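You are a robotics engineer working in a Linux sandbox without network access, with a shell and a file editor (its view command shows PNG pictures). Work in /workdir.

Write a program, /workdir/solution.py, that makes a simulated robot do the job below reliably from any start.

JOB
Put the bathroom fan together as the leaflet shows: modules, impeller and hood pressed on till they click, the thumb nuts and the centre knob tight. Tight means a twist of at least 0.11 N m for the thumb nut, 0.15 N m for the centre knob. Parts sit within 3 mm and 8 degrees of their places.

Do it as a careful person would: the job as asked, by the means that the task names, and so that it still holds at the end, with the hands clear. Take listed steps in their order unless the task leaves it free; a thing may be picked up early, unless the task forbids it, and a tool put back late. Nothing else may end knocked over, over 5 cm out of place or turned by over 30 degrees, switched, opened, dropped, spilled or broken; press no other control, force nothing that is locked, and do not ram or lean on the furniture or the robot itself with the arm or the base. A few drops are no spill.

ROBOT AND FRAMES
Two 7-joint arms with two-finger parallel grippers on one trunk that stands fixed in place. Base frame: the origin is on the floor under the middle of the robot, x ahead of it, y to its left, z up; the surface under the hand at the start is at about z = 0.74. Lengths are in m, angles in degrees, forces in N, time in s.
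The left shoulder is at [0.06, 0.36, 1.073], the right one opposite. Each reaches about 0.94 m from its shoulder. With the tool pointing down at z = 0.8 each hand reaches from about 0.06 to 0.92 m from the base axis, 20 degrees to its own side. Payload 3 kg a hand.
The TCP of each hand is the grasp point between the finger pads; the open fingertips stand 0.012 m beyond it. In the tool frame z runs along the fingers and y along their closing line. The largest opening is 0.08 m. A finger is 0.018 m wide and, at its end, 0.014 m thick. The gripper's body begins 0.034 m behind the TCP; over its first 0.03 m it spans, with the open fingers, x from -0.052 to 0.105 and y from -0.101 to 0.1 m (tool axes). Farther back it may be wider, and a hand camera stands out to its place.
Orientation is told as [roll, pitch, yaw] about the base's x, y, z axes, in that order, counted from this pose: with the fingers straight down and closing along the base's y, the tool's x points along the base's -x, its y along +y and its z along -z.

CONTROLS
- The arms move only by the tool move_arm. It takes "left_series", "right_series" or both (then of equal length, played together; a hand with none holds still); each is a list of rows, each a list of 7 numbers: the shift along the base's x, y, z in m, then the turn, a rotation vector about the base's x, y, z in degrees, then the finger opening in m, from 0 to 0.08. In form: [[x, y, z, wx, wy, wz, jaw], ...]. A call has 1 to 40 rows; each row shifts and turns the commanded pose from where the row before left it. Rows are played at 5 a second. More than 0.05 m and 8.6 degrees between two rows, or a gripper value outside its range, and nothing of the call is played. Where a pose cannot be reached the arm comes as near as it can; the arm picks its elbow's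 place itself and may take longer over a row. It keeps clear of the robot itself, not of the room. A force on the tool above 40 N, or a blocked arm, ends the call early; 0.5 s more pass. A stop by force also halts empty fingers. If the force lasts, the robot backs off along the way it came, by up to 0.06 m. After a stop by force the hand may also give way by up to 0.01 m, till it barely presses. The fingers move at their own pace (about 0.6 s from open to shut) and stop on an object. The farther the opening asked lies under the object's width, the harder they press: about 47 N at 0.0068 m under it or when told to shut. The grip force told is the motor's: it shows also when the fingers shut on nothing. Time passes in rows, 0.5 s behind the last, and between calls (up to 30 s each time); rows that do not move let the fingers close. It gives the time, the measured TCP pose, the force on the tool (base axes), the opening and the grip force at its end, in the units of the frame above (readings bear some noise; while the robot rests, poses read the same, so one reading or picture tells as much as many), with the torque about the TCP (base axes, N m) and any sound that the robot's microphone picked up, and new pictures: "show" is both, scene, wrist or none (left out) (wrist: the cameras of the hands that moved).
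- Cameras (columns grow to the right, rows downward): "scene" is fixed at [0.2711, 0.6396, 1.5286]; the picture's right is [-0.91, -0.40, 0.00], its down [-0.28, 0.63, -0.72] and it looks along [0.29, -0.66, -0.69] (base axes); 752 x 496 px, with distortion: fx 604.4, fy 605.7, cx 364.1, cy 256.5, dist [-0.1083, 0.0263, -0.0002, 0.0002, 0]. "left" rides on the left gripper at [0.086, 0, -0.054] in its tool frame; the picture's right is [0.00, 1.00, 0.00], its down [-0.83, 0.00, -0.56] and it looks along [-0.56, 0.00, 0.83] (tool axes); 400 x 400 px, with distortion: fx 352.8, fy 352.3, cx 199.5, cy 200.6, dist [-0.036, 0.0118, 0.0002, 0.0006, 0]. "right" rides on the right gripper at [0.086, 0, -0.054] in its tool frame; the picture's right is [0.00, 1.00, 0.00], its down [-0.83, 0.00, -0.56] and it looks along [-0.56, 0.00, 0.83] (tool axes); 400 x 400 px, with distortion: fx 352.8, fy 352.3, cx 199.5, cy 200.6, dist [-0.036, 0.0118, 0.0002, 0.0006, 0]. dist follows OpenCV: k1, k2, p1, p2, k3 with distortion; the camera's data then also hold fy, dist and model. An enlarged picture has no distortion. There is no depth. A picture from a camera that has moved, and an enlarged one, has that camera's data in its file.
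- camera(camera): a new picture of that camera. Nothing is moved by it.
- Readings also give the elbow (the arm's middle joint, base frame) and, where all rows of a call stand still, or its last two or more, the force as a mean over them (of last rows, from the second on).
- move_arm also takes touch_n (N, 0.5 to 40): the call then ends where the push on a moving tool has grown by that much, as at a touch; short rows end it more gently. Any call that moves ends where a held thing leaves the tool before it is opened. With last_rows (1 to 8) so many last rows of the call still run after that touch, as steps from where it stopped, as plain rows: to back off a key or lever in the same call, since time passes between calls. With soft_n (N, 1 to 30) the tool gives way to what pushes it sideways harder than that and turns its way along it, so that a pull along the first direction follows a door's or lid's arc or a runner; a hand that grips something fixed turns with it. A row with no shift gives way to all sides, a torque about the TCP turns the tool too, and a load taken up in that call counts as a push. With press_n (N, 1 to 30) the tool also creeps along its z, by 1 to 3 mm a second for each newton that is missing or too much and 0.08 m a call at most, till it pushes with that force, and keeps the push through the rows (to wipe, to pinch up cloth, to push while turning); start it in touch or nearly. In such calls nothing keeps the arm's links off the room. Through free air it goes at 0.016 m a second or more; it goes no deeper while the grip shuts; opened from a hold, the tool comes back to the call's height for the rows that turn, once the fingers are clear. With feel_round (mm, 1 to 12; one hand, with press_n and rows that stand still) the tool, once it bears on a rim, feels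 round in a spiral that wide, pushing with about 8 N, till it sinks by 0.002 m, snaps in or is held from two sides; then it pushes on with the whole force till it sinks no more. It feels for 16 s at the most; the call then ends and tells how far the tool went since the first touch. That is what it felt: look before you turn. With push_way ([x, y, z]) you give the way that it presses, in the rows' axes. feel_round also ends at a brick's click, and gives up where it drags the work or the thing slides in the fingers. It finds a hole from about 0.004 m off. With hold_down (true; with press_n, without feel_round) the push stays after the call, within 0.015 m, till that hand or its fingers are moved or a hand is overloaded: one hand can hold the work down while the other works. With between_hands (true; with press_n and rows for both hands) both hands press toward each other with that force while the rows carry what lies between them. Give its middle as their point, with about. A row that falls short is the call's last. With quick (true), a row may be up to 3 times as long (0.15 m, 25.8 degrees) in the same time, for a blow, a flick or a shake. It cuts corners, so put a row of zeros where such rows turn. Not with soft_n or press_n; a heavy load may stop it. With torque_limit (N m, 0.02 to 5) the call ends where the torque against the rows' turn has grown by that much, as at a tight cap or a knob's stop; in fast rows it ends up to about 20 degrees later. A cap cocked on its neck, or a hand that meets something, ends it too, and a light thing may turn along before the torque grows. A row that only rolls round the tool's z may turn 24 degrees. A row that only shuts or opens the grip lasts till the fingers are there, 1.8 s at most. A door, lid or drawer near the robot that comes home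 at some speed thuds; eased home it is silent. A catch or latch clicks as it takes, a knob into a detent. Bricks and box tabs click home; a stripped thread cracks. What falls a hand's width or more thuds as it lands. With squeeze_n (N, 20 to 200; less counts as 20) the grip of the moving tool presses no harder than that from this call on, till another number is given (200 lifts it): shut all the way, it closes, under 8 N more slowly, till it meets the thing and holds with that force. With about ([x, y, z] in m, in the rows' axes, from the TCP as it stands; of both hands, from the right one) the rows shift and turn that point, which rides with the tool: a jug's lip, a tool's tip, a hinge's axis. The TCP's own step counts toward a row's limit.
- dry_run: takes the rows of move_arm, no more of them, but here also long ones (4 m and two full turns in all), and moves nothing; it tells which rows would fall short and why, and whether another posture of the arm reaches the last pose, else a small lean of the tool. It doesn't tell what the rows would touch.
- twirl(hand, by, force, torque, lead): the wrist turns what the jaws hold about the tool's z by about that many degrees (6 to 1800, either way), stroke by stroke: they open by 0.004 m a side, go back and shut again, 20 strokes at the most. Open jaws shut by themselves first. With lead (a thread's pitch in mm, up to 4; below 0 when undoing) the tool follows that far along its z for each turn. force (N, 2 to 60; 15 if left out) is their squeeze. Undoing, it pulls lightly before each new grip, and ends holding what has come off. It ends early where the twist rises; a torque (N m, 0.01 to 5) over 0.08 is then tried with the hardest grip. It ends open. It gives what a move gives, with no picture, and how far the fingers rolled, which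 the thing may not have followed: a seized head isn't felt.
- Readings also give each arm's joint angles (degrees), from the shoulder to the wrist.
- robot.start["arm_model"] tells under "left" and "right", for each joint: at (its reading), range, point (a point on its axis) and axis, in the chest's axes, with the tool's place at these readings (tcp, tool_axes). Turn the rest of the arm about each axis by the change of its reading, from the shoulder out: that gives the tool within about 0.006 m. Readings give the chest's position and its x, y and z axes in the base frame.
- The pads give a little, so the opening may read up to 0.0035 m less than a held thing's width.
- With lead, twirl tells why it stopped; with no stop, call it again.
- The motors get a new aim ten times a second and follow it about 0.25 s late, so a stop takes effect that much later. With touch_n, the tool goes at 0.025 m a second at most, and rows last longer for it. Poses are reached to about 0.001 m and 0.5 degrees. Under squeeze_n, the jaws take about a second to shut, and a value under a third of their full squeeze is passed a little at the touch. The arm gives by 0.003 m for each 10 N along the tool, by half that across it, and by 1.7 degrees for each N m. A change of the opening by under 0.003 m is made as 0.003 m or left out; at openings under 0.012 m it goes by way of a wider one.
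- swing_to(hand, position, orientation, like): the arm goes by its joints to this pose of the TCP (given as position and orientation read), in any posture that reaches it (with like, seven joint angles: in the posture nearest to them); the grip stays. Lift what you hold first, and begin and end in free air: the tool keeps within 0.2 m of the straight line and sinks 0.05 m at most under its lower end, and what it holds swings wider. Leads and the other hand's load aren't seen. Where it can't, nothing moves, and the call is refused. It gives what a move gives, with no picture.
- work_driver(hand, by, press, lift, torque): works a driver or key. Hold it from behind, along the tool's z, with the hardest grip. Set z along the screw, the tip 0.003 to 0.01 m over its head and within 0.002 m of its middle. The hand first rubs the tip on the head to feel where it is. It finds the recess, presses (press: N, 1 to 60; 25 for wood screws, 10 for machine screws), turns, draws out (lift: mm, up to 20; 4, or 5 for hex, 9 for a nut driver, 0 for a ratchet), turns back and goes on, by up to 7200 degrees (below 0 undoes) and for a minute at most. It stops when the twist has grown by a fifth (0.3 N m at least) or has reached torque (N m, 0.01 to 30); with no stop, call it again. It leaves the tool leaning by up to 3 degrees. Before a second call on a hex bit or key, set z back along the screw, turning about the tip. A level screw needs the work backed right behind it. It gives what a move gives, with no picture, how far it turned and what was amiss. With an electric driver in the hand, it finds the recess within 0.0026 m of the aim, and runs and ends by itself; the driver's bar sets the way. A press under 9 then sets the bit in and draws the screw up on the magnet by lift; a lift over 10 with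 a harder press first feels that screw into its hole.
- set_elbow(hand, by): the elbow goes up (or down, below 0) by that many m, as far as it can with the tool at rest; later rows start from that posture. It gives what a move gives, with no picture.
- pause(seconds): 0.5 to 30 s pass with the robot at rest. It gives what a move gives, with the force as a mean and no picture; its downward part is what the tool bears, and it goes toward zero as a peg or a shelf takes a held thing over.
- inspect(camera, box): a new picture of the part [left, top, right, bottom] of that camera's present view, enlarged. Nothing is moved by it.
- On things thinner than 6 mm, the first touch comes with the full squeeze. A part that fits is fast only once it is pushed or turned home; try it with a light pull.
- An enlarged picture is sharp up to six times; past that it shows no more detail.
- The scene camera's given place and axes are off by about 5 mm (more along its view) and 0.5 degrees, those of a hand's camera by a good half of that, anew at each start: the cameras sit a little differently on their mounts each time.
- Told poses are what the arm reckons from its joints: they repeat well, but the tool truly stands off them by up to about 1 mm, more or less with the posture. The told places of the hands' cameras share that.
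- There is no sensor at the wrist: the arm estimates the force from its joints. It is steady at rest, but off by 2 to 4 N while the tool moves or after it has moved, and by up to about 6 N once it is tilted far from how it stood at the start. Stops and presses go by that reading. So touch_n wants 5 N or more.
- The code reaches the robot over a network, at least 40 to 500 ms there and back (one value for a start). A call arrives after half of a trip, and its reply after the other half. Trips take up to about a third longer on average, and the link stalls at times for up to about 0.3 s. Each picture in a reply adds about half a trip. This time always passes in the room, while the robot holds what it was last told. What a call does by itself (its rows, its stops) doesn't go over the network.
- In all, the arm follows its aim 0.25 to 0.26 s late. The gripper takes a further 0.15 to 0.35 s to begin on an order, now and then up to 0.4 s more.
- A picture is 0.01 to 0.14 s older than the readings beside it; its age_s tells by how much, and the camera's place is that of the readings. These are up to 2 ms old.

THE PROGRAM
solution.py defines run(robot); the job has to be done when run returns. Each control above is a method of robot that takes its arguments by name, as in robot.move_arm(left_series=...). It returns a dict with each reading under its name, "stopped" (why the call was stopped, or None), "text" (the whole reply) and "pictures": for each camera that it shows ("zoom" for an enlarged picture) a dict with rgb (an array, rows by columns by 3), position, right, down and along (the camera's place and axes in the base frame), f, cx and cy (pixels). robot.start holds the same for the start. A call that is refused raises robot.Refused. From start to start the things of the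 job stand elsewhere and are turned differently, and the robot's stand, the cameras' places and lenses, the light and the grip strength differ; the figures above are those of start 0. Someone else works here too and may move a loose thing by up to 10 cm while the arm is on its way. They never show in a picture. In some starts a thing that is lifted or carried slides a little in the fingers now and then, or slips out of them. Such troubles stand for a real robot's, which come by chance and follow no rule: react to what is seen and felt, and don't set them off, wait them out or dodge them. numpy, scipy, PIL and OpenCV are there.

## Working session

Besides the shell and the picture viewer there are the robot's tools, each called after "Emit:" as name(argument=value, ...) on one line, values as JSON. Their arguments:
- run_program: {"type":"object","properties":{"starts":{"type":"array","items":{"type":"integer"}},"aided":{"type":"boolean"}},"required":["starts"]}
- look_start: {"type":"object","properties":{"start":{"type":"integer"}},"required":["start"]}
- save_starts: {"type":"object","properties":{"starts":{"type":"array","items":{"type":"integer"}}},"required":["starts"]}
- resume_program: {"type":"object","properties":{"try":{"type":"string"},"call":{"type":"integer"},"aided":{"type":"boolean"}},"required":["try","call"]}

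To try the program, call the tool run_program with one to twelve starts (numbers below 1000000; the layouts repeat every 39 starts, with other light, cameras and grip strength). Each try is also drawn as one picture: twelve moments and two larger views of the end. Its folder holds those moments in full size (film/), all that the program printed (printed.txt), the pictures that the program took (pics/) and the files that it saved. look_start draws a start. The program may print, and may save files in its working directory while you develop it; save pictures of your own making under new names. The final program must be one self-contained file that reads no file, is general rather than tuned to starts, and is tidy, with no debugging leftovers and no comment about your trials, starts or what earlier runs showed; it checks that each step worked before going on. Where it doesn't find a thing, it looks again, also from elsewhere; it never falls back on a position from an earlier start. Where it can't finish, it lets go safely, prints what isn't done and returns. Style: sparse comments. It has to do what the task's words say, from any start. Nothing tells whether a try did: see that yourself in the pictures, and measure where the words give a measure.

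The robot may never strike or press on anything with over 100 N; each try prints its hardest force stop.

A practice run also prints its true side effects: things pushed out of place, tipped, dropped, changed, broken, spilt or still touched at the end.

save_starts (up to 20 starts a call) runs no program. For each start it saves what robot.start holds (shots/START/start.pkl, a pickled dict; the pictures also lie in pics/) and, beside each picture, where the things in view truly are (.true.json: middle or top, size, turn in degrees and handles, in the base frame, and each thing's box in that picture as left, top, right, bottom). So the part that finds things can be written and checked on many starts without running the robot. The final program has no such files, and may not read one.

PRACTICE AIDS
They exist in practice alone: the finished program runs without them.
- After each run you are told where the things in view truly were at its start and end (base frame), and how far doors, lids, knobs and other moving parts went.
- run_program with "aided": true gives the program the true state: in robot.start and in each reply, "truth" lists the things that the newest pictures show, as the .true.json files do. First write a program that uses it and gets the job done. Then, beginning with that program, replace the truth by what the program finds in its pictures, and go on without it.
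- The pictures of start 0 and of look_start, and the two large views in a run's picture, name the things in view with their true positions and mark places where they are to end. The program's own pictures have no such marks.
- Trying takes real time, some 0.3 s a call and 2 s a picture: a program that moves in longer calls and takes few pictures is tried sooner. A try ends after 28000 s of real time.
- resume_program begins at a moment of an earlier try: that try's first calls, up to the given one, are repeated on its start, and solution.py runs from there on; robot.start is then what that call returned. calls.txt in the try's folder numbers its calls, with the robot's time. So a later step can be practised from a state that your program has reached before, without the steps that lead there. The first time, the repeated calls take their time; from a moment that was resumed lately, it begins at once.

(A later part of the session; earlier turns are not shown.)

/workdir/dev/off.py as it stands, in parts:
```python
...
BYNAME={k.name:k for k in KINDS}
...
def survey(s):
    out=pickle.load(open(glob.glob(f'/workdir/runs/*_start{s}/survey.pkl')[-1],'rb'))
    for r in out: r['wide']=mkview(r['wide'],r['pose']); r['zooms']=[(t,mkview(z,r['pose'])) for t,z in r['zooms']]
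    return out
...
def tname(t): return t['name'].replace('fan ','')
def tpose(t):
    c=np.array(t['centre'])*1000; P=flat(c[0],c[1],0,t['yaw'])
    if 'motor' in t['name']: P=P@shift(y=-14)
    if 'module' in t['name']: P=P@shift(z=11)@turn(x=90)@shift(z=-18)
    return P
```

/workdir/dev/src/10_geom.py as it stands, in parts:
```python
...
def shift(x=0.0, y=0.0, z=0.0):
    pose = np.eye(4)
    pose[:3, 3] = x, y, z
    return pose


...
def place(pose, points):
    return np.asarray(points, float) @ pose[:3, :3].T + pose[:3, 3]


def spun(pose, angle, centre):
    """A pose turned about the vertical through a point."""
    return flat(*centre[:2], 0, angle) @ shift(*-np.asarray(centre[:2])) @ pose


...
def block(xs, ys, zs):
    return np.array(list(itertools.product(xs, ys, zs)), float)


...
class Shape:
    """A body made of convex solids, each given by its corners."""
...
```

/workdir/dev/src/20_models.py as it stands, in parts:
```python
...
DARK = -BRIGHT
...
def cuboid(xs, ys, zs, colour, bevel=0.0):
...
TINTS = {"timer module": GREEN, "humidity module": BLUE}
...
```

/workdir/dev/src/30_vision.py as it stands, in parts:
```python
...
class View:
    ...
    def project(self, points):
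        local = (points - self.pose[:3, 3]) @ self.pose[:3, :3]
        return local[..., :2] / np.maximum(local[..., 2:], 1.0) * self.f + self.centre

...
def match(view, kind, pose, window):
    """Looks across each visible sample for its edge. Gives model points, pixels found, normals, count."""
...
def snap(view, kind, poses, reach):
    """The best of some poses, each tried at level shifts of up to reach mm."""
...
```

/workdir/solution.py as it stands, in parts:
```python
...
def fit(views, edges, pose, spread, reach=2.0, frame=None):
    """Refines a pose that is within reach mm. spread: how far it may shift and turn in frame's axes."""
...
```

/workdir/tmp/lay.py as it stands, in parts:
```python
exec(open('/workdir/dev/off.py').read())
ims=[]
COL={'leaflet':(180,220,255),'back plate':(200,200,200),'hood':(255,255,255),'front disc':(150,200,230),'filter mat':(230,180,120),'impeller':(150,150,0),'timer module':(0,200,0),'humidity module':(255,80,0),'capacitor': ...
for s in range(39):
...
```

View /workdir/tmp/m.png

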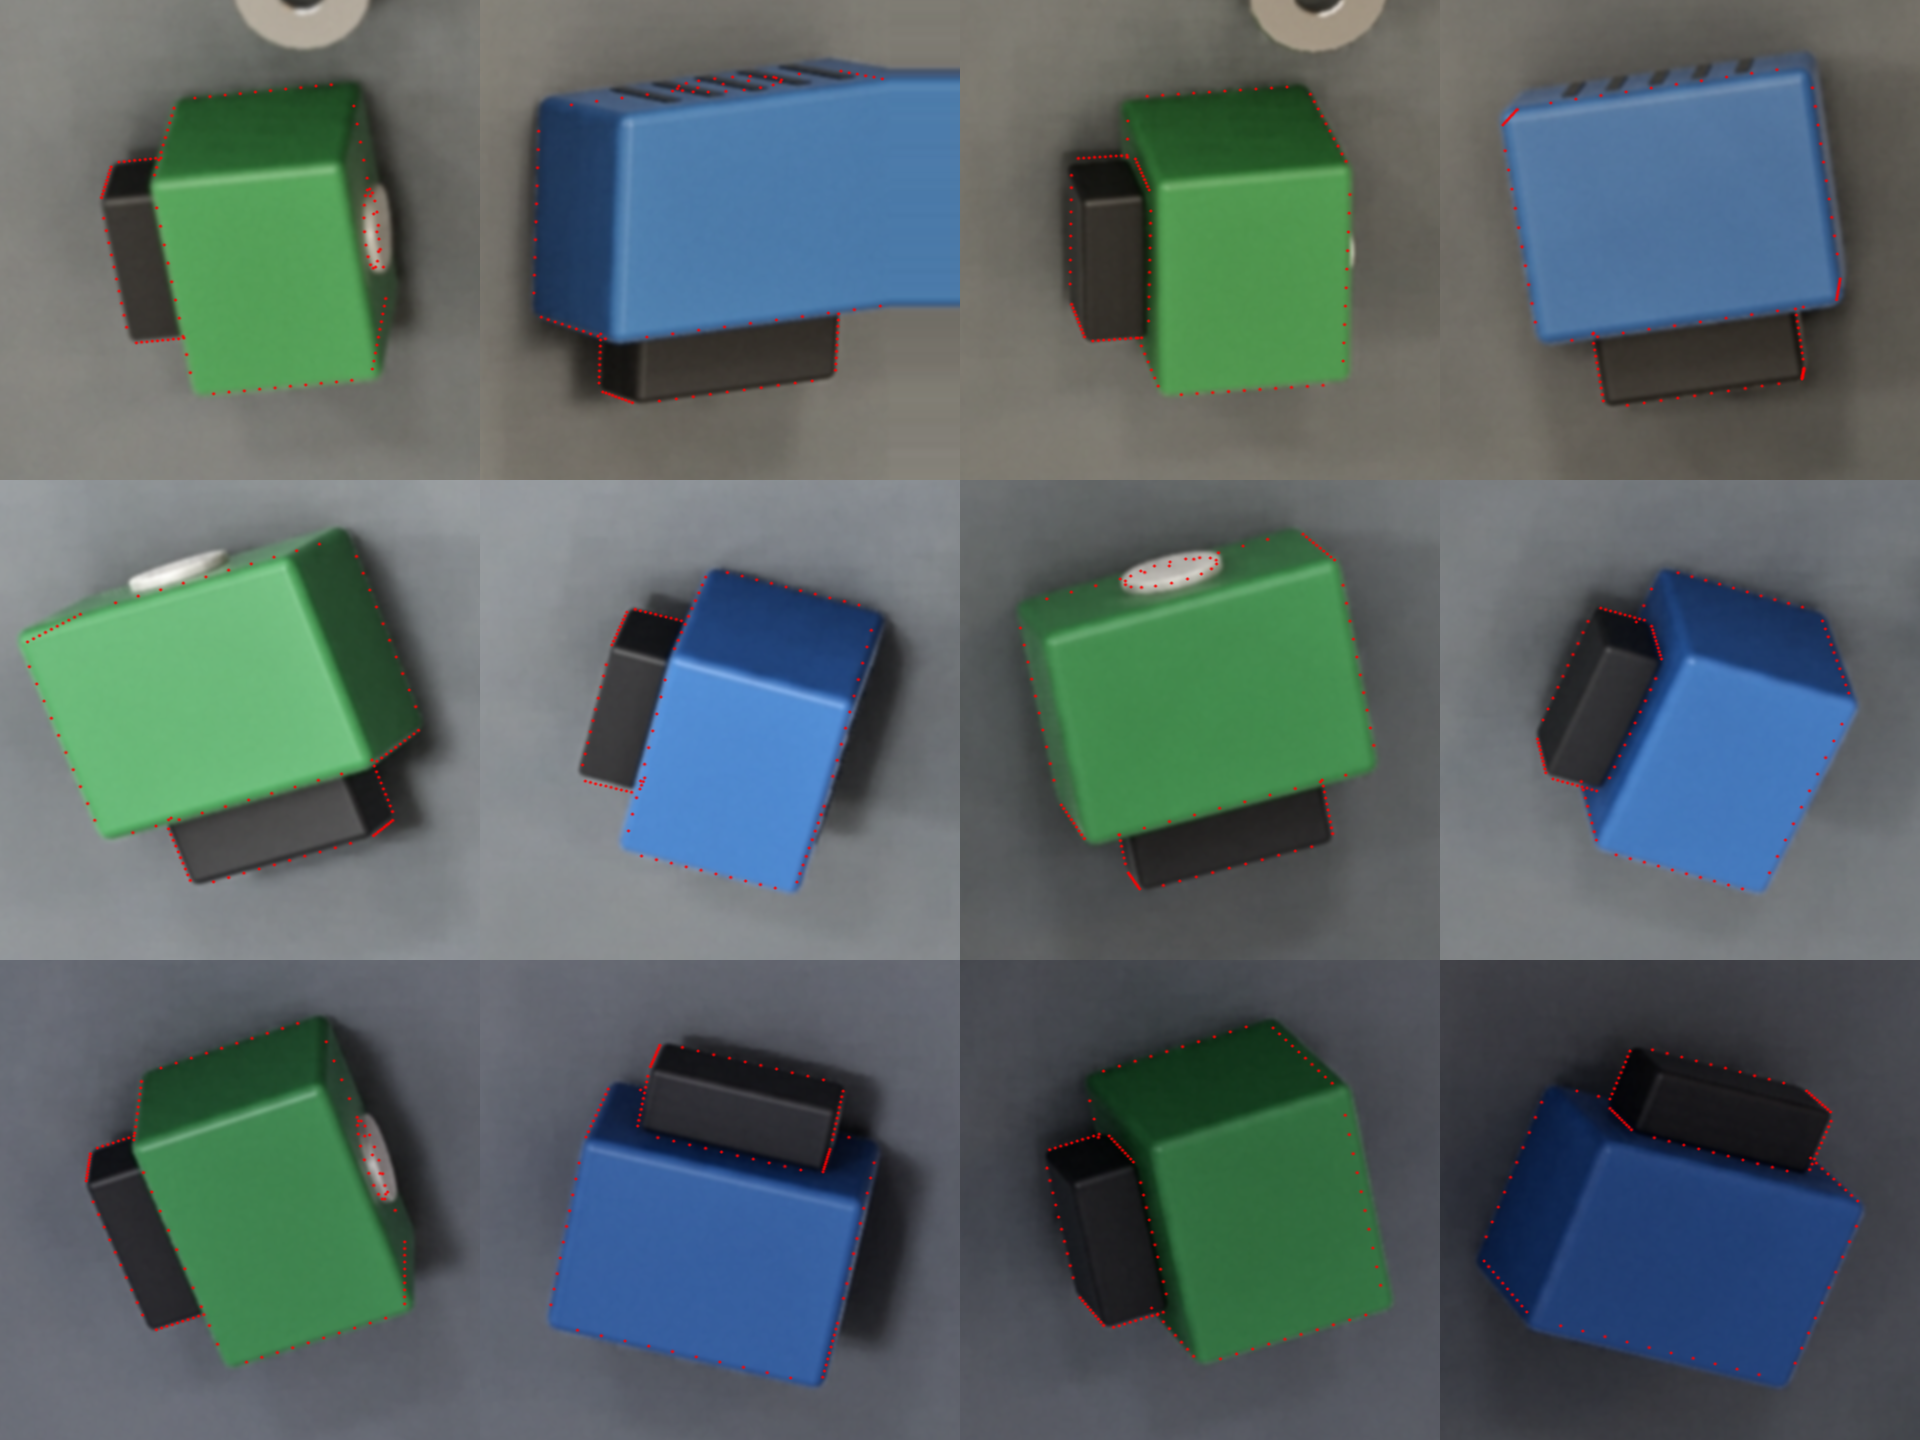

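```bash
cd /workdir; cat > tmp/b.py <<'E'
exec(open('/workdir/dev/off.py').read())
import copy
from scipy.optimize import least_squares
data=[]
for s in [0,1,2,3,4,6,7,8,9,10,11,12]:
    for r in survey(s):
        for t,z in r['zooms']:
            if 'module' in t['name']: data.append([z,BYNAME[tname(t)],snap(z,BYNAME[tname(t)],[tpose(t)],12)])
def edges(name,p): return np.vstack([cuboid((-p[0],p[0]),(-p[1],p[1]),(p[2],p[3]),TINTS[name],0.45),cuboid((-p[4],p[4]),(-p[5],p[5]),(0,p[2]+.3),DARK-TINTS[name]*.5,0.2)])
p=np.array([18,11,9,36,12,5.])
for it in range(4):
    obs=[];sup=[]
    for d in data:
        z,kind,P=d; k=copy.copy(kind); k.edges=edges(kind.name,p); k.shape=Shape(block((-p[0],p[0]),(-p[1],p[1]),p[2:4]),block((-p[4],p[4]),(-p[5],p[5]),(0,p[2])))
        f=fit(z,k,P,(5,5,.05,0,0,3),2); d[2]=f.pose; sup.append(f.support)
        pts,pix,nor,seen=match(z,k,f.pose,3.5)
        idx=[np.argmin(norm(k.edges[:,0]-q,axis=1)) for q in pts]; obs.append((idx,pix,nor))
    def res(x):
        E=edges('timer module',x[:6])[:,0]; out=[]
        for i,((z,kind,P),(idx,pix,nor)) in enumerate(zip(data,obs)):
            q=x[6+3*i:9+3*i]; out.append(np.sum((z.project(place(shift(q[0],q[1])@spun(P,q[2],P[:3,3]),E[idx]))-pix)*nor,1))
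        return np.concatenate(out)
    x=least_squares(res,np.r_[p,np.zeros(3*len(data))],loss='cauchy',f_scale=.6,max_nfev=6).x; p=x[:6]; print(p,np.percentile(sup,(0,20,50)))
E
python3 tmp/b.py
```

```text
[18.08 10.97  8.78 36.03 11.88  4.91] [0.35 0.66 0.76]
[18.09 10.96  8.78 36.03 11.87  4.91] [0.36 0.75 0.83]
[18.09 10.96  8.78 36.03 11.87  4.91] [0.36 0.75 0.83]
[18.08 10.96  8.78 36.03 11.87  4.91] [0.36 0.75 0.83]
```

```bash
cd /workdir; cat dev/t2.py dev/t3.py; for d in 012 013 014 015; do echo == $d; grep -v '^see\|^H' runs/${d}_start5/printed.txt | tail -22 | cut -c1-260; done
```

```text
def run(robot):
    L,R=Arm(robot,'left'),Arm(robot,'right')
    R.go(tool(420,-450,330))
    P=calib(L,truth(robot,'plate'))
    for i,off in enumerate([(1.2,0),(0,1.8),(-2.4,0)]):
        H=pick(L,'rubber bush',truth(robot,'bush',i),13.5,28)
        S=place(P,STUDS[i]); L.go(tool(*S[:2],150),tool(*S[:2],70)); P=plate(L,P); S=place(P,STUDS[i]); H=inhand(L,'rubber bush',H,20)
        g=hold_for(S+(*off,0),H,0); L.go(shift(0,0,41)@g,pace=20); print('err',L.at-L.aim[:3,3])
        L.feel(shift(0,0,6)@g,touch_n=8); say(L,'in')
        if L.at[2]>30:
            L.go(shift(0,0,42)@g); H=inhand(L,'rubber bush',H,20); g=hold_for(S,H,0); L.go(shift(0,0,41)@g,pace=20); L.feel(shift(0,0,6)@g,touch_n=8); say(L,'in2')
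        L.grip(24); L.go(up(L,100))
    M=truth(robot,'motor')@shift(0,-14,0)
    H=pick(L,'motor',M,28,56,0,75,40,(5,5,.3,0,0,3),15)
    H=inhand(L,'motor',H,75,(2,2,.3,.5,.5,1),15)
    g=min((P@turn(z=k)@inv(H) for k in (0,120,240)),key=lambda g:abs(L.split(g)[0]+30))
    L.go(shift(0,0,130)@g,shift(0,0,60)@g); P=plate(L,P); H=inhand(L,'motor',H,75,(2,2,.3,.5,.5,1),15)
    g=min((P@turn(z=k)@inv(H) for k in (0,120,240)),key=lambda g:abs(L.split(g)[0]+30))
    L.go(shift(0,0,31)@g,pace=20); say(L,'above'); draw('ab',L.look())
    L.feel(shift(0,0,5)@g,touch_n=10); say(L,'in'); print(fmt(inv(P)@L.pose@H)); draw('in',L.look())
    L.grip(54); L.go(up(L,150)); P=plate(L,P); seeit(L,'motor',P@shift(z=9.5),75,(2,2,2,1,1,2),15,2)
    H=pick(L,'thumb nut',truth(robot,'nut',1),14,32)
    S=place(P,STUDS[0]); L.go(tool(*S[:2],150),tool(*S[:2],90)); P=plate(L,P); S=place(P,STUDS[0]); H=inhand(L,'thumb nut',H,20)
    g=hold_for(S,H,0); L.go(shift(0,0,41)@g,pace=20); print('err',L.at-L.aim[:3,3])
    L.feel(shift(0,0,20)@g,touch_n=6); say(L,'in'); draw('nut',L.look(S+Z*35,25))
    print(L.mount.tolist(),P.tolist())
def run(robot):
    L=Arm(robot,'left'); L.jaw=29
    L.go(up(L,60),tool(611.3,-49.5,60,0)); c=np.array([611.3,-49.5])
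    L.jaw=27; L.go(tool(*c,39,0),pace=20)
    L.grip(0,squeeze_n=200); roll(L,5,5,show='wrist')
    def m(*rows,**o): return L.take(robot.move_arm(left_series=[[0,0,dz/1000,0,0,w,j/1000] for dz,w,j in rows],**o))
    for k in range(8):
        T=[]; m((0,0,24),(0,0,0)); z0=L.at[2]; m((-5,0,0)); z1=L.at[2],L.force[2]
        for i in range(6):
            r=m((0,-2.5,0),show='wrist' if i==5 else 'none'); T.append(r['left_wrist_torque'][2])
            if 'pic' not in L.note and L.note: print(L.note)
        print(T,np.mean(T).round(3),np.round([z0,*z1,L.at[2],L.force[2],L.gap],1),r['left_orientation'][2],[(t['name'][-5:],t['yaw'],t['centre'][2]) for t in r.get('truth',[]) if np.hypot(*(np.array(t['centre'][:2])*1000-L.at[:2]))<60])
        if k in (0,4): draw('p',L.look(np.r_[L.at[:2],25],20))
        m((5,0,0))
    L.aim=L.pose; L.grip(27); L.go(up(L,100))
== 012
above l 111.7 [616.3 -50.   54.5] [0.0, -0.1, -0.1] F [ 0.1 -0.3  0.3] T [0.17, -0.05, 0.11] gap 18.2 20.2 []
[616.57828911 -50.03567118  13.51011256]
in l 113.1 [616.3 -50.   41.2] [0.0, -0.1, -0.1] F [-0.4 -1.1 -0.2] T [-0.05, -0.14, 0.22] gap 18.2 20.7 ["stopped in row 1 (left hand): the force on the tool changed by as much as was asked; the commanded pose now lies on the row's line, as far along as the t
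twirl l 154.7 [615.4 -49.6  40.3] [-0.5, -0.3, 179.6] F [-0.1  1.6  0.2] T [-0.01, -0.08, -0.02] gap 29.2 0.1 ['fingers rolled: 720.0', 'strokes: 5']
twirl l 205.4 [614.4 -48.2  40. ] [-1.0, -0.5, 179.2] F [ 0.7  0.  -1.3] T [0.0, -0.1, -0.07] gap 29.2 0.0 ['fingers rolled: 720.0', 'strokes: 5']
twirl l 265.1 [613.5 -48.   38.4] [-1.3, -0.1, -140.4] F [ 0.1  0.2 -0.8] T [0.01, 0.05, -0.31] gap 29.2 0.0 ['fingers rolled: 693.0', 'strokes: 6', 'stopped: the twist at the wrist rose to the torque asked for']
twirl l 278.3 [613.2 -48.5  38.4] [-0.8, -0.1, -145.1] F [-0.4  0.6 -0.9] T [-0.03, -0.1, -0.1] gap 29.2 0.0 ['fingers rolled: 2.0', 'strokes: 2', 'stopped: the twist at the wrist rose to the torque asked for']
== 013
roll 3 2 {} 287.8 [612.6 -48.6 100.2] [-0.2, 0.1, 5.9] [ 0.2  0.1 -0.4] [0.21, -0.05, -0.01] 29.2 0.1 []
roll -3 6 {'torque_limit': 0.04} 289.7 [612.  -48.4 100.1] [-0.1, 0.0, -10.6] [-1.1  0.3 -0.9] [0.05, -0.19, -0.13] 29.2 0.1 ['stopped in row 6 (left hand): the torque grew by the amount asked; the commanded pose is now the measured one']
roll 24 2 {} 290.7 [612.2 -48.5 100.1] [-0.2, 0.2, 37.9] [-0.9  0.5 -0.6] [0.03, -0.04, -0.18] 29.2 0.0 []
roll -24 4 {'torque_limit': 0.08} 292.2 [612.1 -48.8 100.5] [0.0, 0.0, -20.8] [-0.4 -0.5  0.2] [0.11, -0.02, -0.14] 29.2 0.0 ['stopped in row 3 (left hand): the torque grew by the amount asked; the commanded pose is now the measured one']
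roll 3 2 {} 294.3 [612.3 -49.1  99.6] [-0.1, 0.1, 5.9] [-0.9 -0.4 -0.1] [0.29, -0.12, 0.02] 29.2 0.0 []
roll -3 6 {'torque_limit': 0.08} 296.1 [611.8 -49.9 100. ] [0.0, 0.0, -12.0] [-0.2  0.5 -1.1] [0.13, 0.08, -0.05] 29.2 0.1 []
roll 24 2 {} 297.0 [612.1 -49.4 100.1] [-0.2, 0.2, 36.6] [ 1.  -1.  -0.5] [0.23, 0.22, -0.01] 29.2 0.0 []
roll -24 4 {'torque_limit': 0.15} 298.4 [612.4 -49.6  99.7] [0.3, 0.2, -60.6] [ 0.  -0.7 -0.1] [0.04, 0.02, -0.1] 29.2 0.0 []
roll 3 2 {} 301.5 [611.5 -48.5 100. ] [-0.2, -0.1, 6.9] [-0.1  0.4  0.1] [0.18, -0.19, -0.16] 29.2 0.0 []
roll -3 6 {'torque_limit': 0.15} 302.6 [610.9 -49.1 100. ] [-0.2, -0.1, 2.2] [-0.1 -0.1 -0.5] [0.29, -0.15, -0.14] 29.2 0.0 ['stopped in row 3 (left hand): the torque grew by the amount asked; the commanded pose is now the measured one']
grip l 306.4 [610.5 -50.1  37.3] [0.0, 0.0, 0.0] F [-1.2  1.3  1.6] T [0.08, -0.04, 0.06] gap 18.4 48.7 []
roll 0 4 {'press_n': 12} 307.7 [611.  -50.4  37.2] [-0.1, -0.1, -0.1] [-3.9  2.4 12.6] [0.15, 0.01, -0.01] 18.4 48.9 []
roll -2 20 {'press_n': 12, 'torque_limit': 0.15} 310.5 [611.7 -49.8  36.4] [0.1, -0.1, -19.1] [-1.   1.6  0.8] [0.2, -0.05, -0.06] 17.8 48.8 ['stopped in row 12 (left hand): the torque grew by the amount asked; the commanded pose is now the measured one']
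roll 1.5 1 {'press_n': 12} 311.4 [612.7 -50.9  36.4] [0.0, -0.2, -17.8] [-1.5  3.4  8.4] [0.03, 0.05, -0.25] 17.6 48.6 []
roll -2 20 {'press_n': 12, 'torque_limit': 0.25} 312.4 [613.1 -51.1  36.3] [-0.1, -0.5, -18.6] [ 0.7  2.5 -0.1] [0.01, -0.07, -0.06] 17.6 48.7 ['stopped in row 3 (left hand): the torque grew by the amount asked; the commanded pose is now the measured one']
roll 1.5 1 {'press_n': 12} 313.2 [613.4 -51.4  36.4] [-0.1, -0.6, -17.5] [-3.4  3.   9.4] [0.02, -0.13, -0.19] 17.6 49.5 []
roll -2 20 {'press_n': 12, 'torque_limit': 0.35} 314.6 [614.2 -52.1  36. ] [-0.1, -0.5, -22.0] [-1.4  0.1  0.4] [0.1, -0.07, 0.02] 17.8 48.9 ['stopped in row 4 (left hand): the torque grew by the amount asked; the commanded pose is now the measured one']
roll 1.5 1 {'press_n': 12} 315.6 [614.7 -52.4  35.9] [0.0, -0.7, -20.9] [-3.7  3.2  9.2] [0.11, 0.03, -0.21] 17.8 48.9 []
roll -2 20 {'press_n': 12, 'torque_limit': 0.5} 317.7 [615.3 -52.9  35.5] [-0.2, -0.8, -26.7] [-0.3  0.   1.2] [0.33, -0.26, 0.01] 17.8 49.2 ['stopped in row 4 (left hand): the torque grew by the amount asked; the commanded pose is now the measured one']
roll 1.5 1 {'press_n': 12} 318.6 [615.5 -53.   35.5] [-0.1, -0.9, -25.3] [-2.8  1.6  7. ] [0.3, 0.01, -0.1] 17.8 49.5 []
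roll -2 20 {'press_n': 12, 'torque_limit': 0.8} 323.9 [617.3 -54.5  35.3] [-0.1, -1.0, -64.7] [-1.4  0.4 12.9] [0.26, 0.06, 0.26] 17.8 48.9 []
roll 1.5 1 {'press_n': 12} 324.8 [617.3 -54.4  35.3] [-0.1, -0.9, -63.9] [-0.8  1.7 10.9] [0.14, -0.05, -0.09] 17.8 48.9 []
== 014
roll 5 3 294.7 [612.1 -50.8  36.6] [-0.4, -0.1, 59.9] [-0.7  1.1 11.2] [0.0, 0.06, 0.01] 17.6 48.8 [] [('plate', -101.0), (' bush', -80.0), ('b nut', -53.0)]
roll 5 3 296.5 [612.2 -50.8  36.5] [-0.5, 0.1, 74.8] [ 0.2  0.4 12.6] [0.24, 0.12, 0.05] 17.6 49.1 [] [('plate', -101.0), (' bush', -80.0), ('b nut', -38.0)]
roll -5 2 298.1 [612.1 -50.8  36.4] [-0.3, 0.1, 65.0] [ 0.4  0.8 11.6] [-0.13, 0.08, -0.25] 17.6 48.9 [] [('plate', -101.0), (' bush', -80.0), ('b nut', -48.0)]
roll -5 2 299.6 [612.  -50.7  36.3] [-0.5, 0.0, 55.2] [ 0.4  0.2 11.1] [0.29, 0.29, 0.05] 17.6 48.8 [] [('plate', -101.0), (' bush', -80.0), ('b nut', -57.0)]
roll -5 2 301.2 [611.9 -50.7  36.3] [-0.3, -0.2, 45.1] [ 0.7  1.  11.4] [0.04, 0.16, -0.06] 17.6 48.3 [] [('plate', -101.0), (' bush', -80.0), ('b nut', -67.0)]
roll -5 2 302.8 [611.8 -50.6  36.2] [-0.2, -0.2, 35.5] [-0.4  1.9 11.5] [-0.28, 0.15, 0.0] 17.6 49.2 [] [('plate', -101.0), (' bush', -80.0), ('b nut', -77.0)]
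roll -5 2 304.4 [611.7 -50.5  36.2] [-0.2, -0.2, 25.0] [-0.7  0.5 11.2] [0.02, 0.04, -0.08] 17.6 49.1 [] [('plate', -101.0), (' bush', -80.0), ('b nut', -87.0)]
roll -5 2 306.0 [611.6 -50.4  36.1] [-0.2, -0.2, 15.0] [ 0.   1.1 11.2] [-0.02, -0.05, -0.13] 17.6 49.1 [] [('plate', -101.0), (' bush', -80.0), ('b nut', -97.0)]
roll -5 2 307.6 [611.7 -50.3  36. ] [-0.1, -0.2, 5.2] [-2.6  4.1 13.2] [0.01, -0.04, -0.16] 17.6 48.7 [] [('plate', -101.0), (' bush', -80.0), ('b nut', -107.0)]
roll -5 2 309.1 [611.7 -50.3  35.9] [-0.2, -0.2, -4.7] [-2.6  4.1 13.3] [0.38, -0.09, -0.09] 17.6 48.9 [] [('plate', -101.0), (' bush', -80.0), ('b nut', -117.0)]
roll -5 2 310.7 [611.8 -50.2  35.8] [-0.1, -0.2, -14.5] [-2.7  2.1 13.3] [0.19, -0.08, 0.14] 17.8 49.0 [] [('plate', -101.0), (' bush', -80.0), ('b nut', -126.0)]
roll -5 2 312.3 [612.  -50.3  35.7] [-0.1, -0.4, -24.5] [0.5 0.4 8.5] [0.3, -0.09, 0.0] 17.8 49.1 [] [('plate', -101.0), (' bush', -80.0), ('b nut', -135.0)]
roll -5 2 313.9 [612.1 -50.2  35.3] [-0.1, -0.4, -34.2] [-0.6  1.3 10.5] [0.05, -0.04, 0.31] 17.8 48.9 [] [('plate', -101.0), (' bush', -80.0), ('b nut', -144.0)]
roll -5 2 315.5 [612.6 -50.6  35.2] [0.1, -0.2, -44.1] [-0.3 -0.4 10.1] [0.04, -0.28, 0.1] 17.8 48.9 [] [('plate', -105.0), (' bush', -84.0), ('b nut', -153.0)]
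roll -5 2 317.1 [611.9 -50.5  35.2] [0.2, -0.3, -54.4] [ 0.7 -0.7  8.7] [-0.08, -0.07, 0.39] 17.8 48.7 [] [('plate', -115.0), (' bush', -94.0), ('b nut', -163.0)]
roll -5 2 318.7 [611.5 -50.7  35.2] [0.1, -0.4, -64.6] [-0.5 -1.3  9.8] [0.09, 0.04, 0.0] 17.8 49.3 [] [('plate', -119.0), (' bush', -97.0), ('b nut', -173.0)]
roll -5 2 320.3 [611.6 -50.7  35.2] [0.1, -0.2, -74.6] [-0.4  0.1  8.3] [-0.11, -0.22, 0.17] 17.8 49.0 [] [('plate', -119.0), (' bush', -97.0), ('b nut', 176.0)]
roll -5 2 321.9 [611.8 -50.6  35.2] [0.1, -0.1, -84.7] [1.2 0.1 9.1] [0.12, -0.02, -0.01] 17.8 49.0 [] [('plate', -119.0), (' bush', -97.0), ('b nut', 166.0)]
roll -5 2 323.5 [611.8 -50.6  35.2] [0.1, -0.2, -94.7] [ 1.8 -1.6  9.9] [0.16, 0.13, 0.0] 17.8 48.6 [] [('plate', -119.0), (' bush', -97.0), ('b nut', 156.0)]
roll -5 2 325.1 [611.8 -50.6  35.2] [0.1, -0.1, -104.7] [ 2.2 -0.8  9.4] [0.23, 0.08, 0.04] 17.8 49.2 [] [('plate', -119.0), (' bush', -97.0), ('b nut', 146.0)]
roll -5 2 326.7 [611.9 -50.6  35.1] [0.1, 0.0, -114.6] [ 2.8 -1.2  8.3] [0.14, 0.16, 0.16] 17.8 49.0 [] [('plate', -119.0), (' bush', -97.0), ('b nut', 136.0)]
roll -5 2 328.3 [611.9 -50.6  35.1] [0.2, 0.0, -124.4] [ 0.7 -0.9  8.4] [0.34, 0.19, 0.06] 17.8 49.0 [] [('plate', -119.0), (' bush', -97.0), ('b nut', 126.0)]
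== 015
-16.5 0.13 25.0 set() [] 796
-19.5 -0.02 25.0 set() [] 799
-22.6 0.2 25.5 set() [] 796
-25.6 0.0 25.0 set() [] 796
-28.6 0.0 24.9 set() [] 796
-31.4 0.0 26.8 set() [] 794
-34.3 0.08 26.1 set() [] 798
-37.5 0.18 26.0 set() [] 796
-40.4 -0.01 25.1 set() [] 801
-43.5 0.05 25.6 set() [] 801
-46.3 0.05 25.4 set() [] 794
-49.4 0.3 24.5 set() [] 794
-52.6 0.22 25.0 set() [] 796
-55.5 0.13 23.7 set() [] 797
-58.4 0.2 23.6 set() [] 798
-61.3 0.11 23.8 set() [] 797
-64.5 0.27 23.2 set() [] 798
-67.4 0.28 23.0 set() [] 794
-70.3 0.22 23.0 set() [] 793
-73.5 0.14 23.7 set() [] 795
-76.5 0.1 23.2 set() [] 795
-79.3 0.25 23.9 set() [] 799
```

```bash
cd /workdir; ls runs/014_start5 runs/016_start5; tail -12 runs/014_start5/calls.txt | cut -c1-250; head -12 runs/014_start5/printed.txt | cut -c1-260; echo; head -40 runs/015_start5/printed.txt | cut -c1-200; for d in 016 017 018; do echo == $d; grep -v '^see\|^H' runs/${d}_start5/printed.txt | head -32 | cut -c1-260; done; grep -il crack runs/*/printed.txt runs/*/calls.txt
```

```text
runs/014_start5:
calls.txt
film
film.png
pics
printed.txt
solution.py
x_000_backplate.png
x_001_backplate.png

runs/016_start5:
calls.txt
film
film.png
pics
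printed.txt
solution.py
135 315.5 s move_arm
136 317.1 s move_arm
137 318.7 s move_arm
138 320.3 s move_arm
139 321.9 s move_arm
140 323.5 s move_arm
141 325.1 s move_arm
142 326.7 s move_arm
143 328.3 s move_arm
144 329.7 s move_arm
145 330.6 s move_arm
146 330.7 s inspect
see back plate [556.89 -39.15   0.28] yaw -101.26 lean 0.00 0.78 199
grip l 286.2 [610.9 -49.3  37.6] [0.2, 0.2, 0.0] F [-0.1  0.9  0.7] T [-0.04, -0.05, 0.04] gap 18.4 49.3 []
roll 0 4 287.6 [611.5 -49.8  37.5] [0.0, -0.1, -0.2] [-4.   5.2 16.3] [-0.07, 0.01, -0.17] 18.4 49.5 [] [('plate', -101.0), (' bush', -80.0), ('b nut', -123.0)]
roll 5 3 289.3 [611.6 -50.2  37.3] [0.0, -0.3, 14.7] [-2.3  4.6 14.3] [0.2, 0.06, -0.01] 18.4 49.2 [] [('plate', -101.0), (' bush', -79.0), ('b nut', -106.0)]
roll 5 3 291.1 [611.8 -50.5  36.7] [-0.3, 0.0, 30.2] [-2.6  3.6 15.1] [0.15, 0.06, -0.19] 17.6 49.5 [] [('plate', -101.0), (' bush', -79.0), ('b nut', -83.0)]
roll 5 3 292.9 [611.9 -50.6  36.7] [-0.3, 0.1, 45.0] [-2.   0.9 13.8] [0.09, -0.02, -0.12] 17.6 49.0 [] [('plate', -101.0), (' bush', -80.0), ('b nut', -68.0)]
roll 5 3 294.7 [612.1 -50.8  36.6] [-0.4, -0.1, 59.9] [-0.7  1.1 11.2] [0.0, 0.06, 0.01] 17.6 48.8 [] [('plate', -101.0), (' bush', -80.0), ('b nut', -53.0)]
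roll 5 3 296.5 [612.2 -50.8  36.5] [-0.5, 0.1, 74.8] [ 0.2  0.4 12.6] [0.24, 0.12, 0.05] 17.6 49.1 [] [('plate', -101.0), (' bush', -80.0), ('b nut', -38.0)]
roll -5 2 298.1 [612.1 -50.8  36.4] [-0.3, 0.1, 65.0] [ 0.4  0.8 11.6] [-0.13, 0.08, -0.25] 17.6 48.9 [] [('plate', -101.0), (' bush', -80.0), ('b nut', -48.0)]
roll -5 2 299.6 [612.  -50.7  36.3] [-0.5, 0.0, 55.2] [ 0.4  0.2 11.1] [0.29, 0.29, 0.05] 17.6 48.8 [] [('plate', -101.0), (' bush', -80.0), ('b nut', -57.0)]
roll -5 2 301.2 [611.9 -50.7  36.3] [-0.3, -0.2, 45.1] [ 0.7  1.  11.4] [0.04, 0.16, -0.06] 17.6 48.3 [] [('plate', -101.0), (' bush', -80.0), ('b nut', -67.0)]
roll -5 2 302.8 [611.8 -50.6  36.2] [-0.2, -0.2, 35.5] [-0.4  1.9 11.5] [-0.28, 0.15, 0.0] 17.6 49.2 [] [('plate', -101.0), (' bush', -80.0), ('b nut', -77.0)]

grip l 284.9 [611.6 -48.6  38.3] [-0.2, 0.0, 0.1] F [-0.5  0.2  1.2] T [0.13, -0.05, -0.08] gap 18.4 48.9 []
roll 0 4 286.3 [613.6 -49.5  35.4] [-0.4, -0.4, 0.0] [-3.4  3.1 20.9] [0.24, 0.06, -0.08] 17.8 48.7 [] []
roll 5 8 288.4 [613.7 -49.2  35. ] [-0.3, -0.2, 40.0] [-5.4  4.8 27.3] [0.14, 0.16, -0.04] 17.8 48.7 [] []
clock: 288.4
left_position: [0.6137, -0.0492, 0.775]
left_orientation: [-0.3, -0.2, 40.0]
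left_wrist_force: [-5.4, 4.8, 27.3]
left_wrist_torque: [0.14, 0.16, -0.04]
left_finger_gap: 0.0178
left_finger_force: 48.7
left_joint angles: [43.6, 48.4, -8.1, 91.9, 9.3, 40.0, 71.1]
left_elbow: [0.2789, 0.168, 1.2218]
right_position: [0.4194, -0.4495, 1.0704]
right_orientation: [0.0, 0.0, 0.0]
right_wrist_force: [-2.1, -1.3, 1.0]
right_wrist_torque: [0.3, -0.03, -0.03]
right_finger_gap: 0.0799
right_finger_force: 0.1
right_joint angles: [-7.5, -31.6, -6.1, 149.6, -3.6, 61.9, -10.9]
right_elbow: [-0.0359, -0.3557, 1.3849]
left joints allow a turn about the tool's z of: [310.0, -70.0]
chest position: [-0.0007, 0.0, 1.073]
chest axes: [[1.0, 0.0, 0.0007], [0.0, 1.0, -0.0001], [-0.0007, 0.0001, 1.0]]
37.6 -0.04 26.7 set() [] 799
34.4 0.06 27.2 set() [] 795
31.4 -0.06 26.8 set() [] 799
28.5 0.09 27.2 set() [] 796
25.6 -0.05 28.0 set() [] 795
22.3 -0.14 26.0 set() [] 794
19.7 0.18 26.4 set() [] 797
16.7 0.05 26.3 set() [] 796
13.6 0.11 25.6 set() [] 797
10.6 0.18 23.9 set() [] 798
7.4 0.05 24.7 set() [] 794
4.6 -0.04 25.2 set() [] 795
1.6 0.04 25.5 set() [] 797
-1.4 0.02 25.3 set() [] 798
-4.4 -0.06 25.3 set() [] 799
-7.5 0.11 24.1 set() [] 797
-10.6 -0.07 25.4 set() [] 796
== 016
roll 0 2 286.9 [612.3 -49.1  40.1] [-0.2, -0.1, 9.9] [-4.5  4.  12.1] [0.14, -0.04, -0.16] 18.9 48.7 [] [('plate', -101.0), (' bush', -79.0), ('b nut', -123.0)]
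[0.03, 0.02, -0.03, -0.17, -0.01, 0.22, 0.05, 0.17] 0.035
roll 0 1 293.8 [613.2 -49.5  38.3] [-0.2, -0.4, -21.4] [-1.8  2.8  9.9] [0.03, 0.01, 0.2] 17.6 49.0 [] [('plate', -101.0), (' bush', -80.0), ('b nut', -132.0)]
free [0.04, -0.04, -0.26, -0.19] -0.112
roll 0 2 301.2 [613.4 -49.9  39.1] [-0.1, -0.1, 10.1] [-2.9  1.1  8.8] [0.42, 0.26, 0.03] 18.7 48.8 [] [('plate', -101.0), (' bush', -80.0), ('b nut', -133.0)]
[0.18, -0.01, -0.07, -0.17, -0.02, -0.16, -0.14, 0.01] -0.048
roll 0 1 308.0 [614.1 -50.7  37.8] [-0.1, 0.0, -22.0] [-1.3  0.5  6.1] [0.06, -0.22, -0.07] 17.6 49.7 [] [('plate', -102.0), (' bush', -80.0), ('b nut', -135.0)]
free [0.04, -0.17, 0.0, -0.04] -0.042
roll 0 2 315.6 [614.2 -51.2  39.1] [0.1, 0.0, 9.9] [-4.2  2.9 12.2] [0.16, 0.09, -0.07] 18.5 48.7 [] [('plate', -102.0), (' bush', -80.0), ('b nut', -135.0)]
[0.09, 0.11, 0.18, 0.05, 0.18, -0.1, -0.07, -0.14] 0.037
roll 0 1 322.7 [615.6 -51.4  36.8] [0.1, -0.1, -22.2] [-0.6  0.4  7.9] [0.19, -0.16, -0.12] 17.8 49.0 [] [('plate', -102.0), (' bush', -81.0), ('b nut', -138.0)]
free [0.01, 0.03, -0.01, 0.0] 0.008
roll 0 2 330.3 [616.7 -51.9  40.2] [-0.1, -0.5, 10.1] [-1.6  3.5 13.9] [-0.04, -0.04, -0.1] 18.4 49.0 [] [('plate', -102.0), (' bush', -81.0), ('b nut', -138.0)]
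[0.19, -0.03, 0.18, 0.14, -0.06, -0.01, 0.01, -0.3] 0.015
roll 0 1 337.1 [616.9 -52.1  37.9] [-0.1, -0.6, -22.5] [ 0.3 -0.6  8.7] [0.29, -0.13, -0.26] 17.8 49.8 [] [('plate', -102.0), (' bush', -81.0), ('b nut', -139.0)]
free [0.13, 0.13, -0.04, -0.08] 0.035
roll 0 2 345.4 [617.6 -52.1  39.9] [-0.1, -0.1, 10.1] [-4.5  3.1 12.4] [0.21, -0.14, -0.01] 18.4 48.9 [] [('plate', -102.0), (' bush', -81.0), ('b nut', -139.0)]
[0.33, 0.2, 0.2, 0.22, 0.17, 0.02, -0.06, -0.1] 0.123
roll 0 1 352.3 [618.5 -52.5  37.7] [-0.1, -0.2, -22.2] [-1.3  1.2  8.8] [0.04, -0.05, -0.1] 18.2 48.6 [] [('plate', -103.0), (' bush', -82.0), ('b nut', -142.0)]
free [-0.05, 0.01, -0.06, -0.05] -0.038
roll 0 2 359.8 [619.7 -53.3  40. ] [-0.5, -0.1, 10.2] [-2.2  2.8 14. ] [0.17, -0.09, 0.09] 17.8 49.1 [] [('plate', -104.0), (' bush', -82.0), ('b nut', -143.0)]
[0.41, 0.14, 0.21, 0.35, 0.27, 0.14, 0.09, 0.03] 0.205
roll 0 1 366.9 [619.2 -53.8  37.9] [0.0, -0.3, -22.0] [-0.7 -0.5  9.6] [0.14, 0.04, 0.01] 18.7 49.3 [] [('plate', -104.0), (' bush', -82.0), ('b nut', -148.0)]
free [-0.1, -0.07, -0.09, -0.07] -0.082
roll 0 2 375.1 [619.  -54.7  40.3] [0.0, 0.0, 9.8] [-3.7  3.7 14.9] [0.19, 0.1, -0.19] 17.6 49.1 [] [('plate', -104.0), (' bush', -82.0), ('b nut', -148.0)]
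[0.18, 0.3, 0.35, 0.39, 0.25, 0.12, 0.0, 0.24] 0.229
roll 0 1 381.9 [620.5 -55.4  37.9] [0.0, -0.3, -22.0] [0.1 0.3 9.2] [0.1, -0.13, 0.23] 18.7 49.1 [] [('plate', -105.0), (' bush', -84.0), ('b nut', -151.0)]
free [-0.09, -0.15, 0.07, -0.15] -0.08
roll 0 2 389.5 [621.3 -56.4  39.9] [-0.3, -0.3, 9.5] [-3.8  2.4 13. ] [0.21, 0.06, -0.12] 17.8 49.3 [] [('plate', -105.0), (' bush', -83.0), ('b nut', -151.0)]
[0.03, 0.34, 0.16, 0.61, 0.24, 0.23, 0.27, 0.22] 0.262
roll 0 1 396.5 [621.8 -56.6  37.6] [0.0, -0.4, -21.8] [ 0.4 -0.7  6.5] [0.12, 0.03, 0.17] 18.9 48.9 [] [('plate', -108.0), (' bush', -87.0), ('b nut', -155.0)]
free [0.1, -0.07, -0.13, 0.29] 0.047
== 017
Traceback (most recent call last):
  File "solution.py", line 514, in run
    R.jaw=22; R.go(tool(440,-130,200,-11,30),tool(470,-106,70,-11,30)); R.go(tool(482.4,-108.6,23,-11,30),pace=15,touch_n=10); R.grip(0); say(R,'hold')
              ~~~~^^^^^^^^^^^^^^^^^^^^^^^^^^^^^^^^^^^^^^^^^^^^^^^^^^^^
  File "solution.py", line 438, in go
    raise Trouble(f"the {self.side} hand was stopped on its way")
<run_path>.Trouble: the right hand was stopped on its way
== 018
Traceback (most recent call last):
  File "solution.py", line 516, in run
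    R.jaw=22; R.go(tool(440,-130,200,-11,30),tool(470,-106,70,-11,30)); R.go(tool(482.4,-108.6,23,-11,30),pace=15,touch_n=10); R.grip(0); say(R,'hold')
              ~~~~^^^^^^^^^^^^^^^^^^^^^^^^^^^^^^^^^^^^^^^^^^^^^^^^^^^^
  File "solution.py", line 440, in go
    raise Trouble(f"the {self.side} hand was stopped on its way: {self.note}")
<run_path>.Trouble: the right hand was stopped on its way: right hand out of reach, approached as far as the arm can: row 7 (row 7: the arm would meet the other arm; short by 0.028 m and 3.0 degrees)
```

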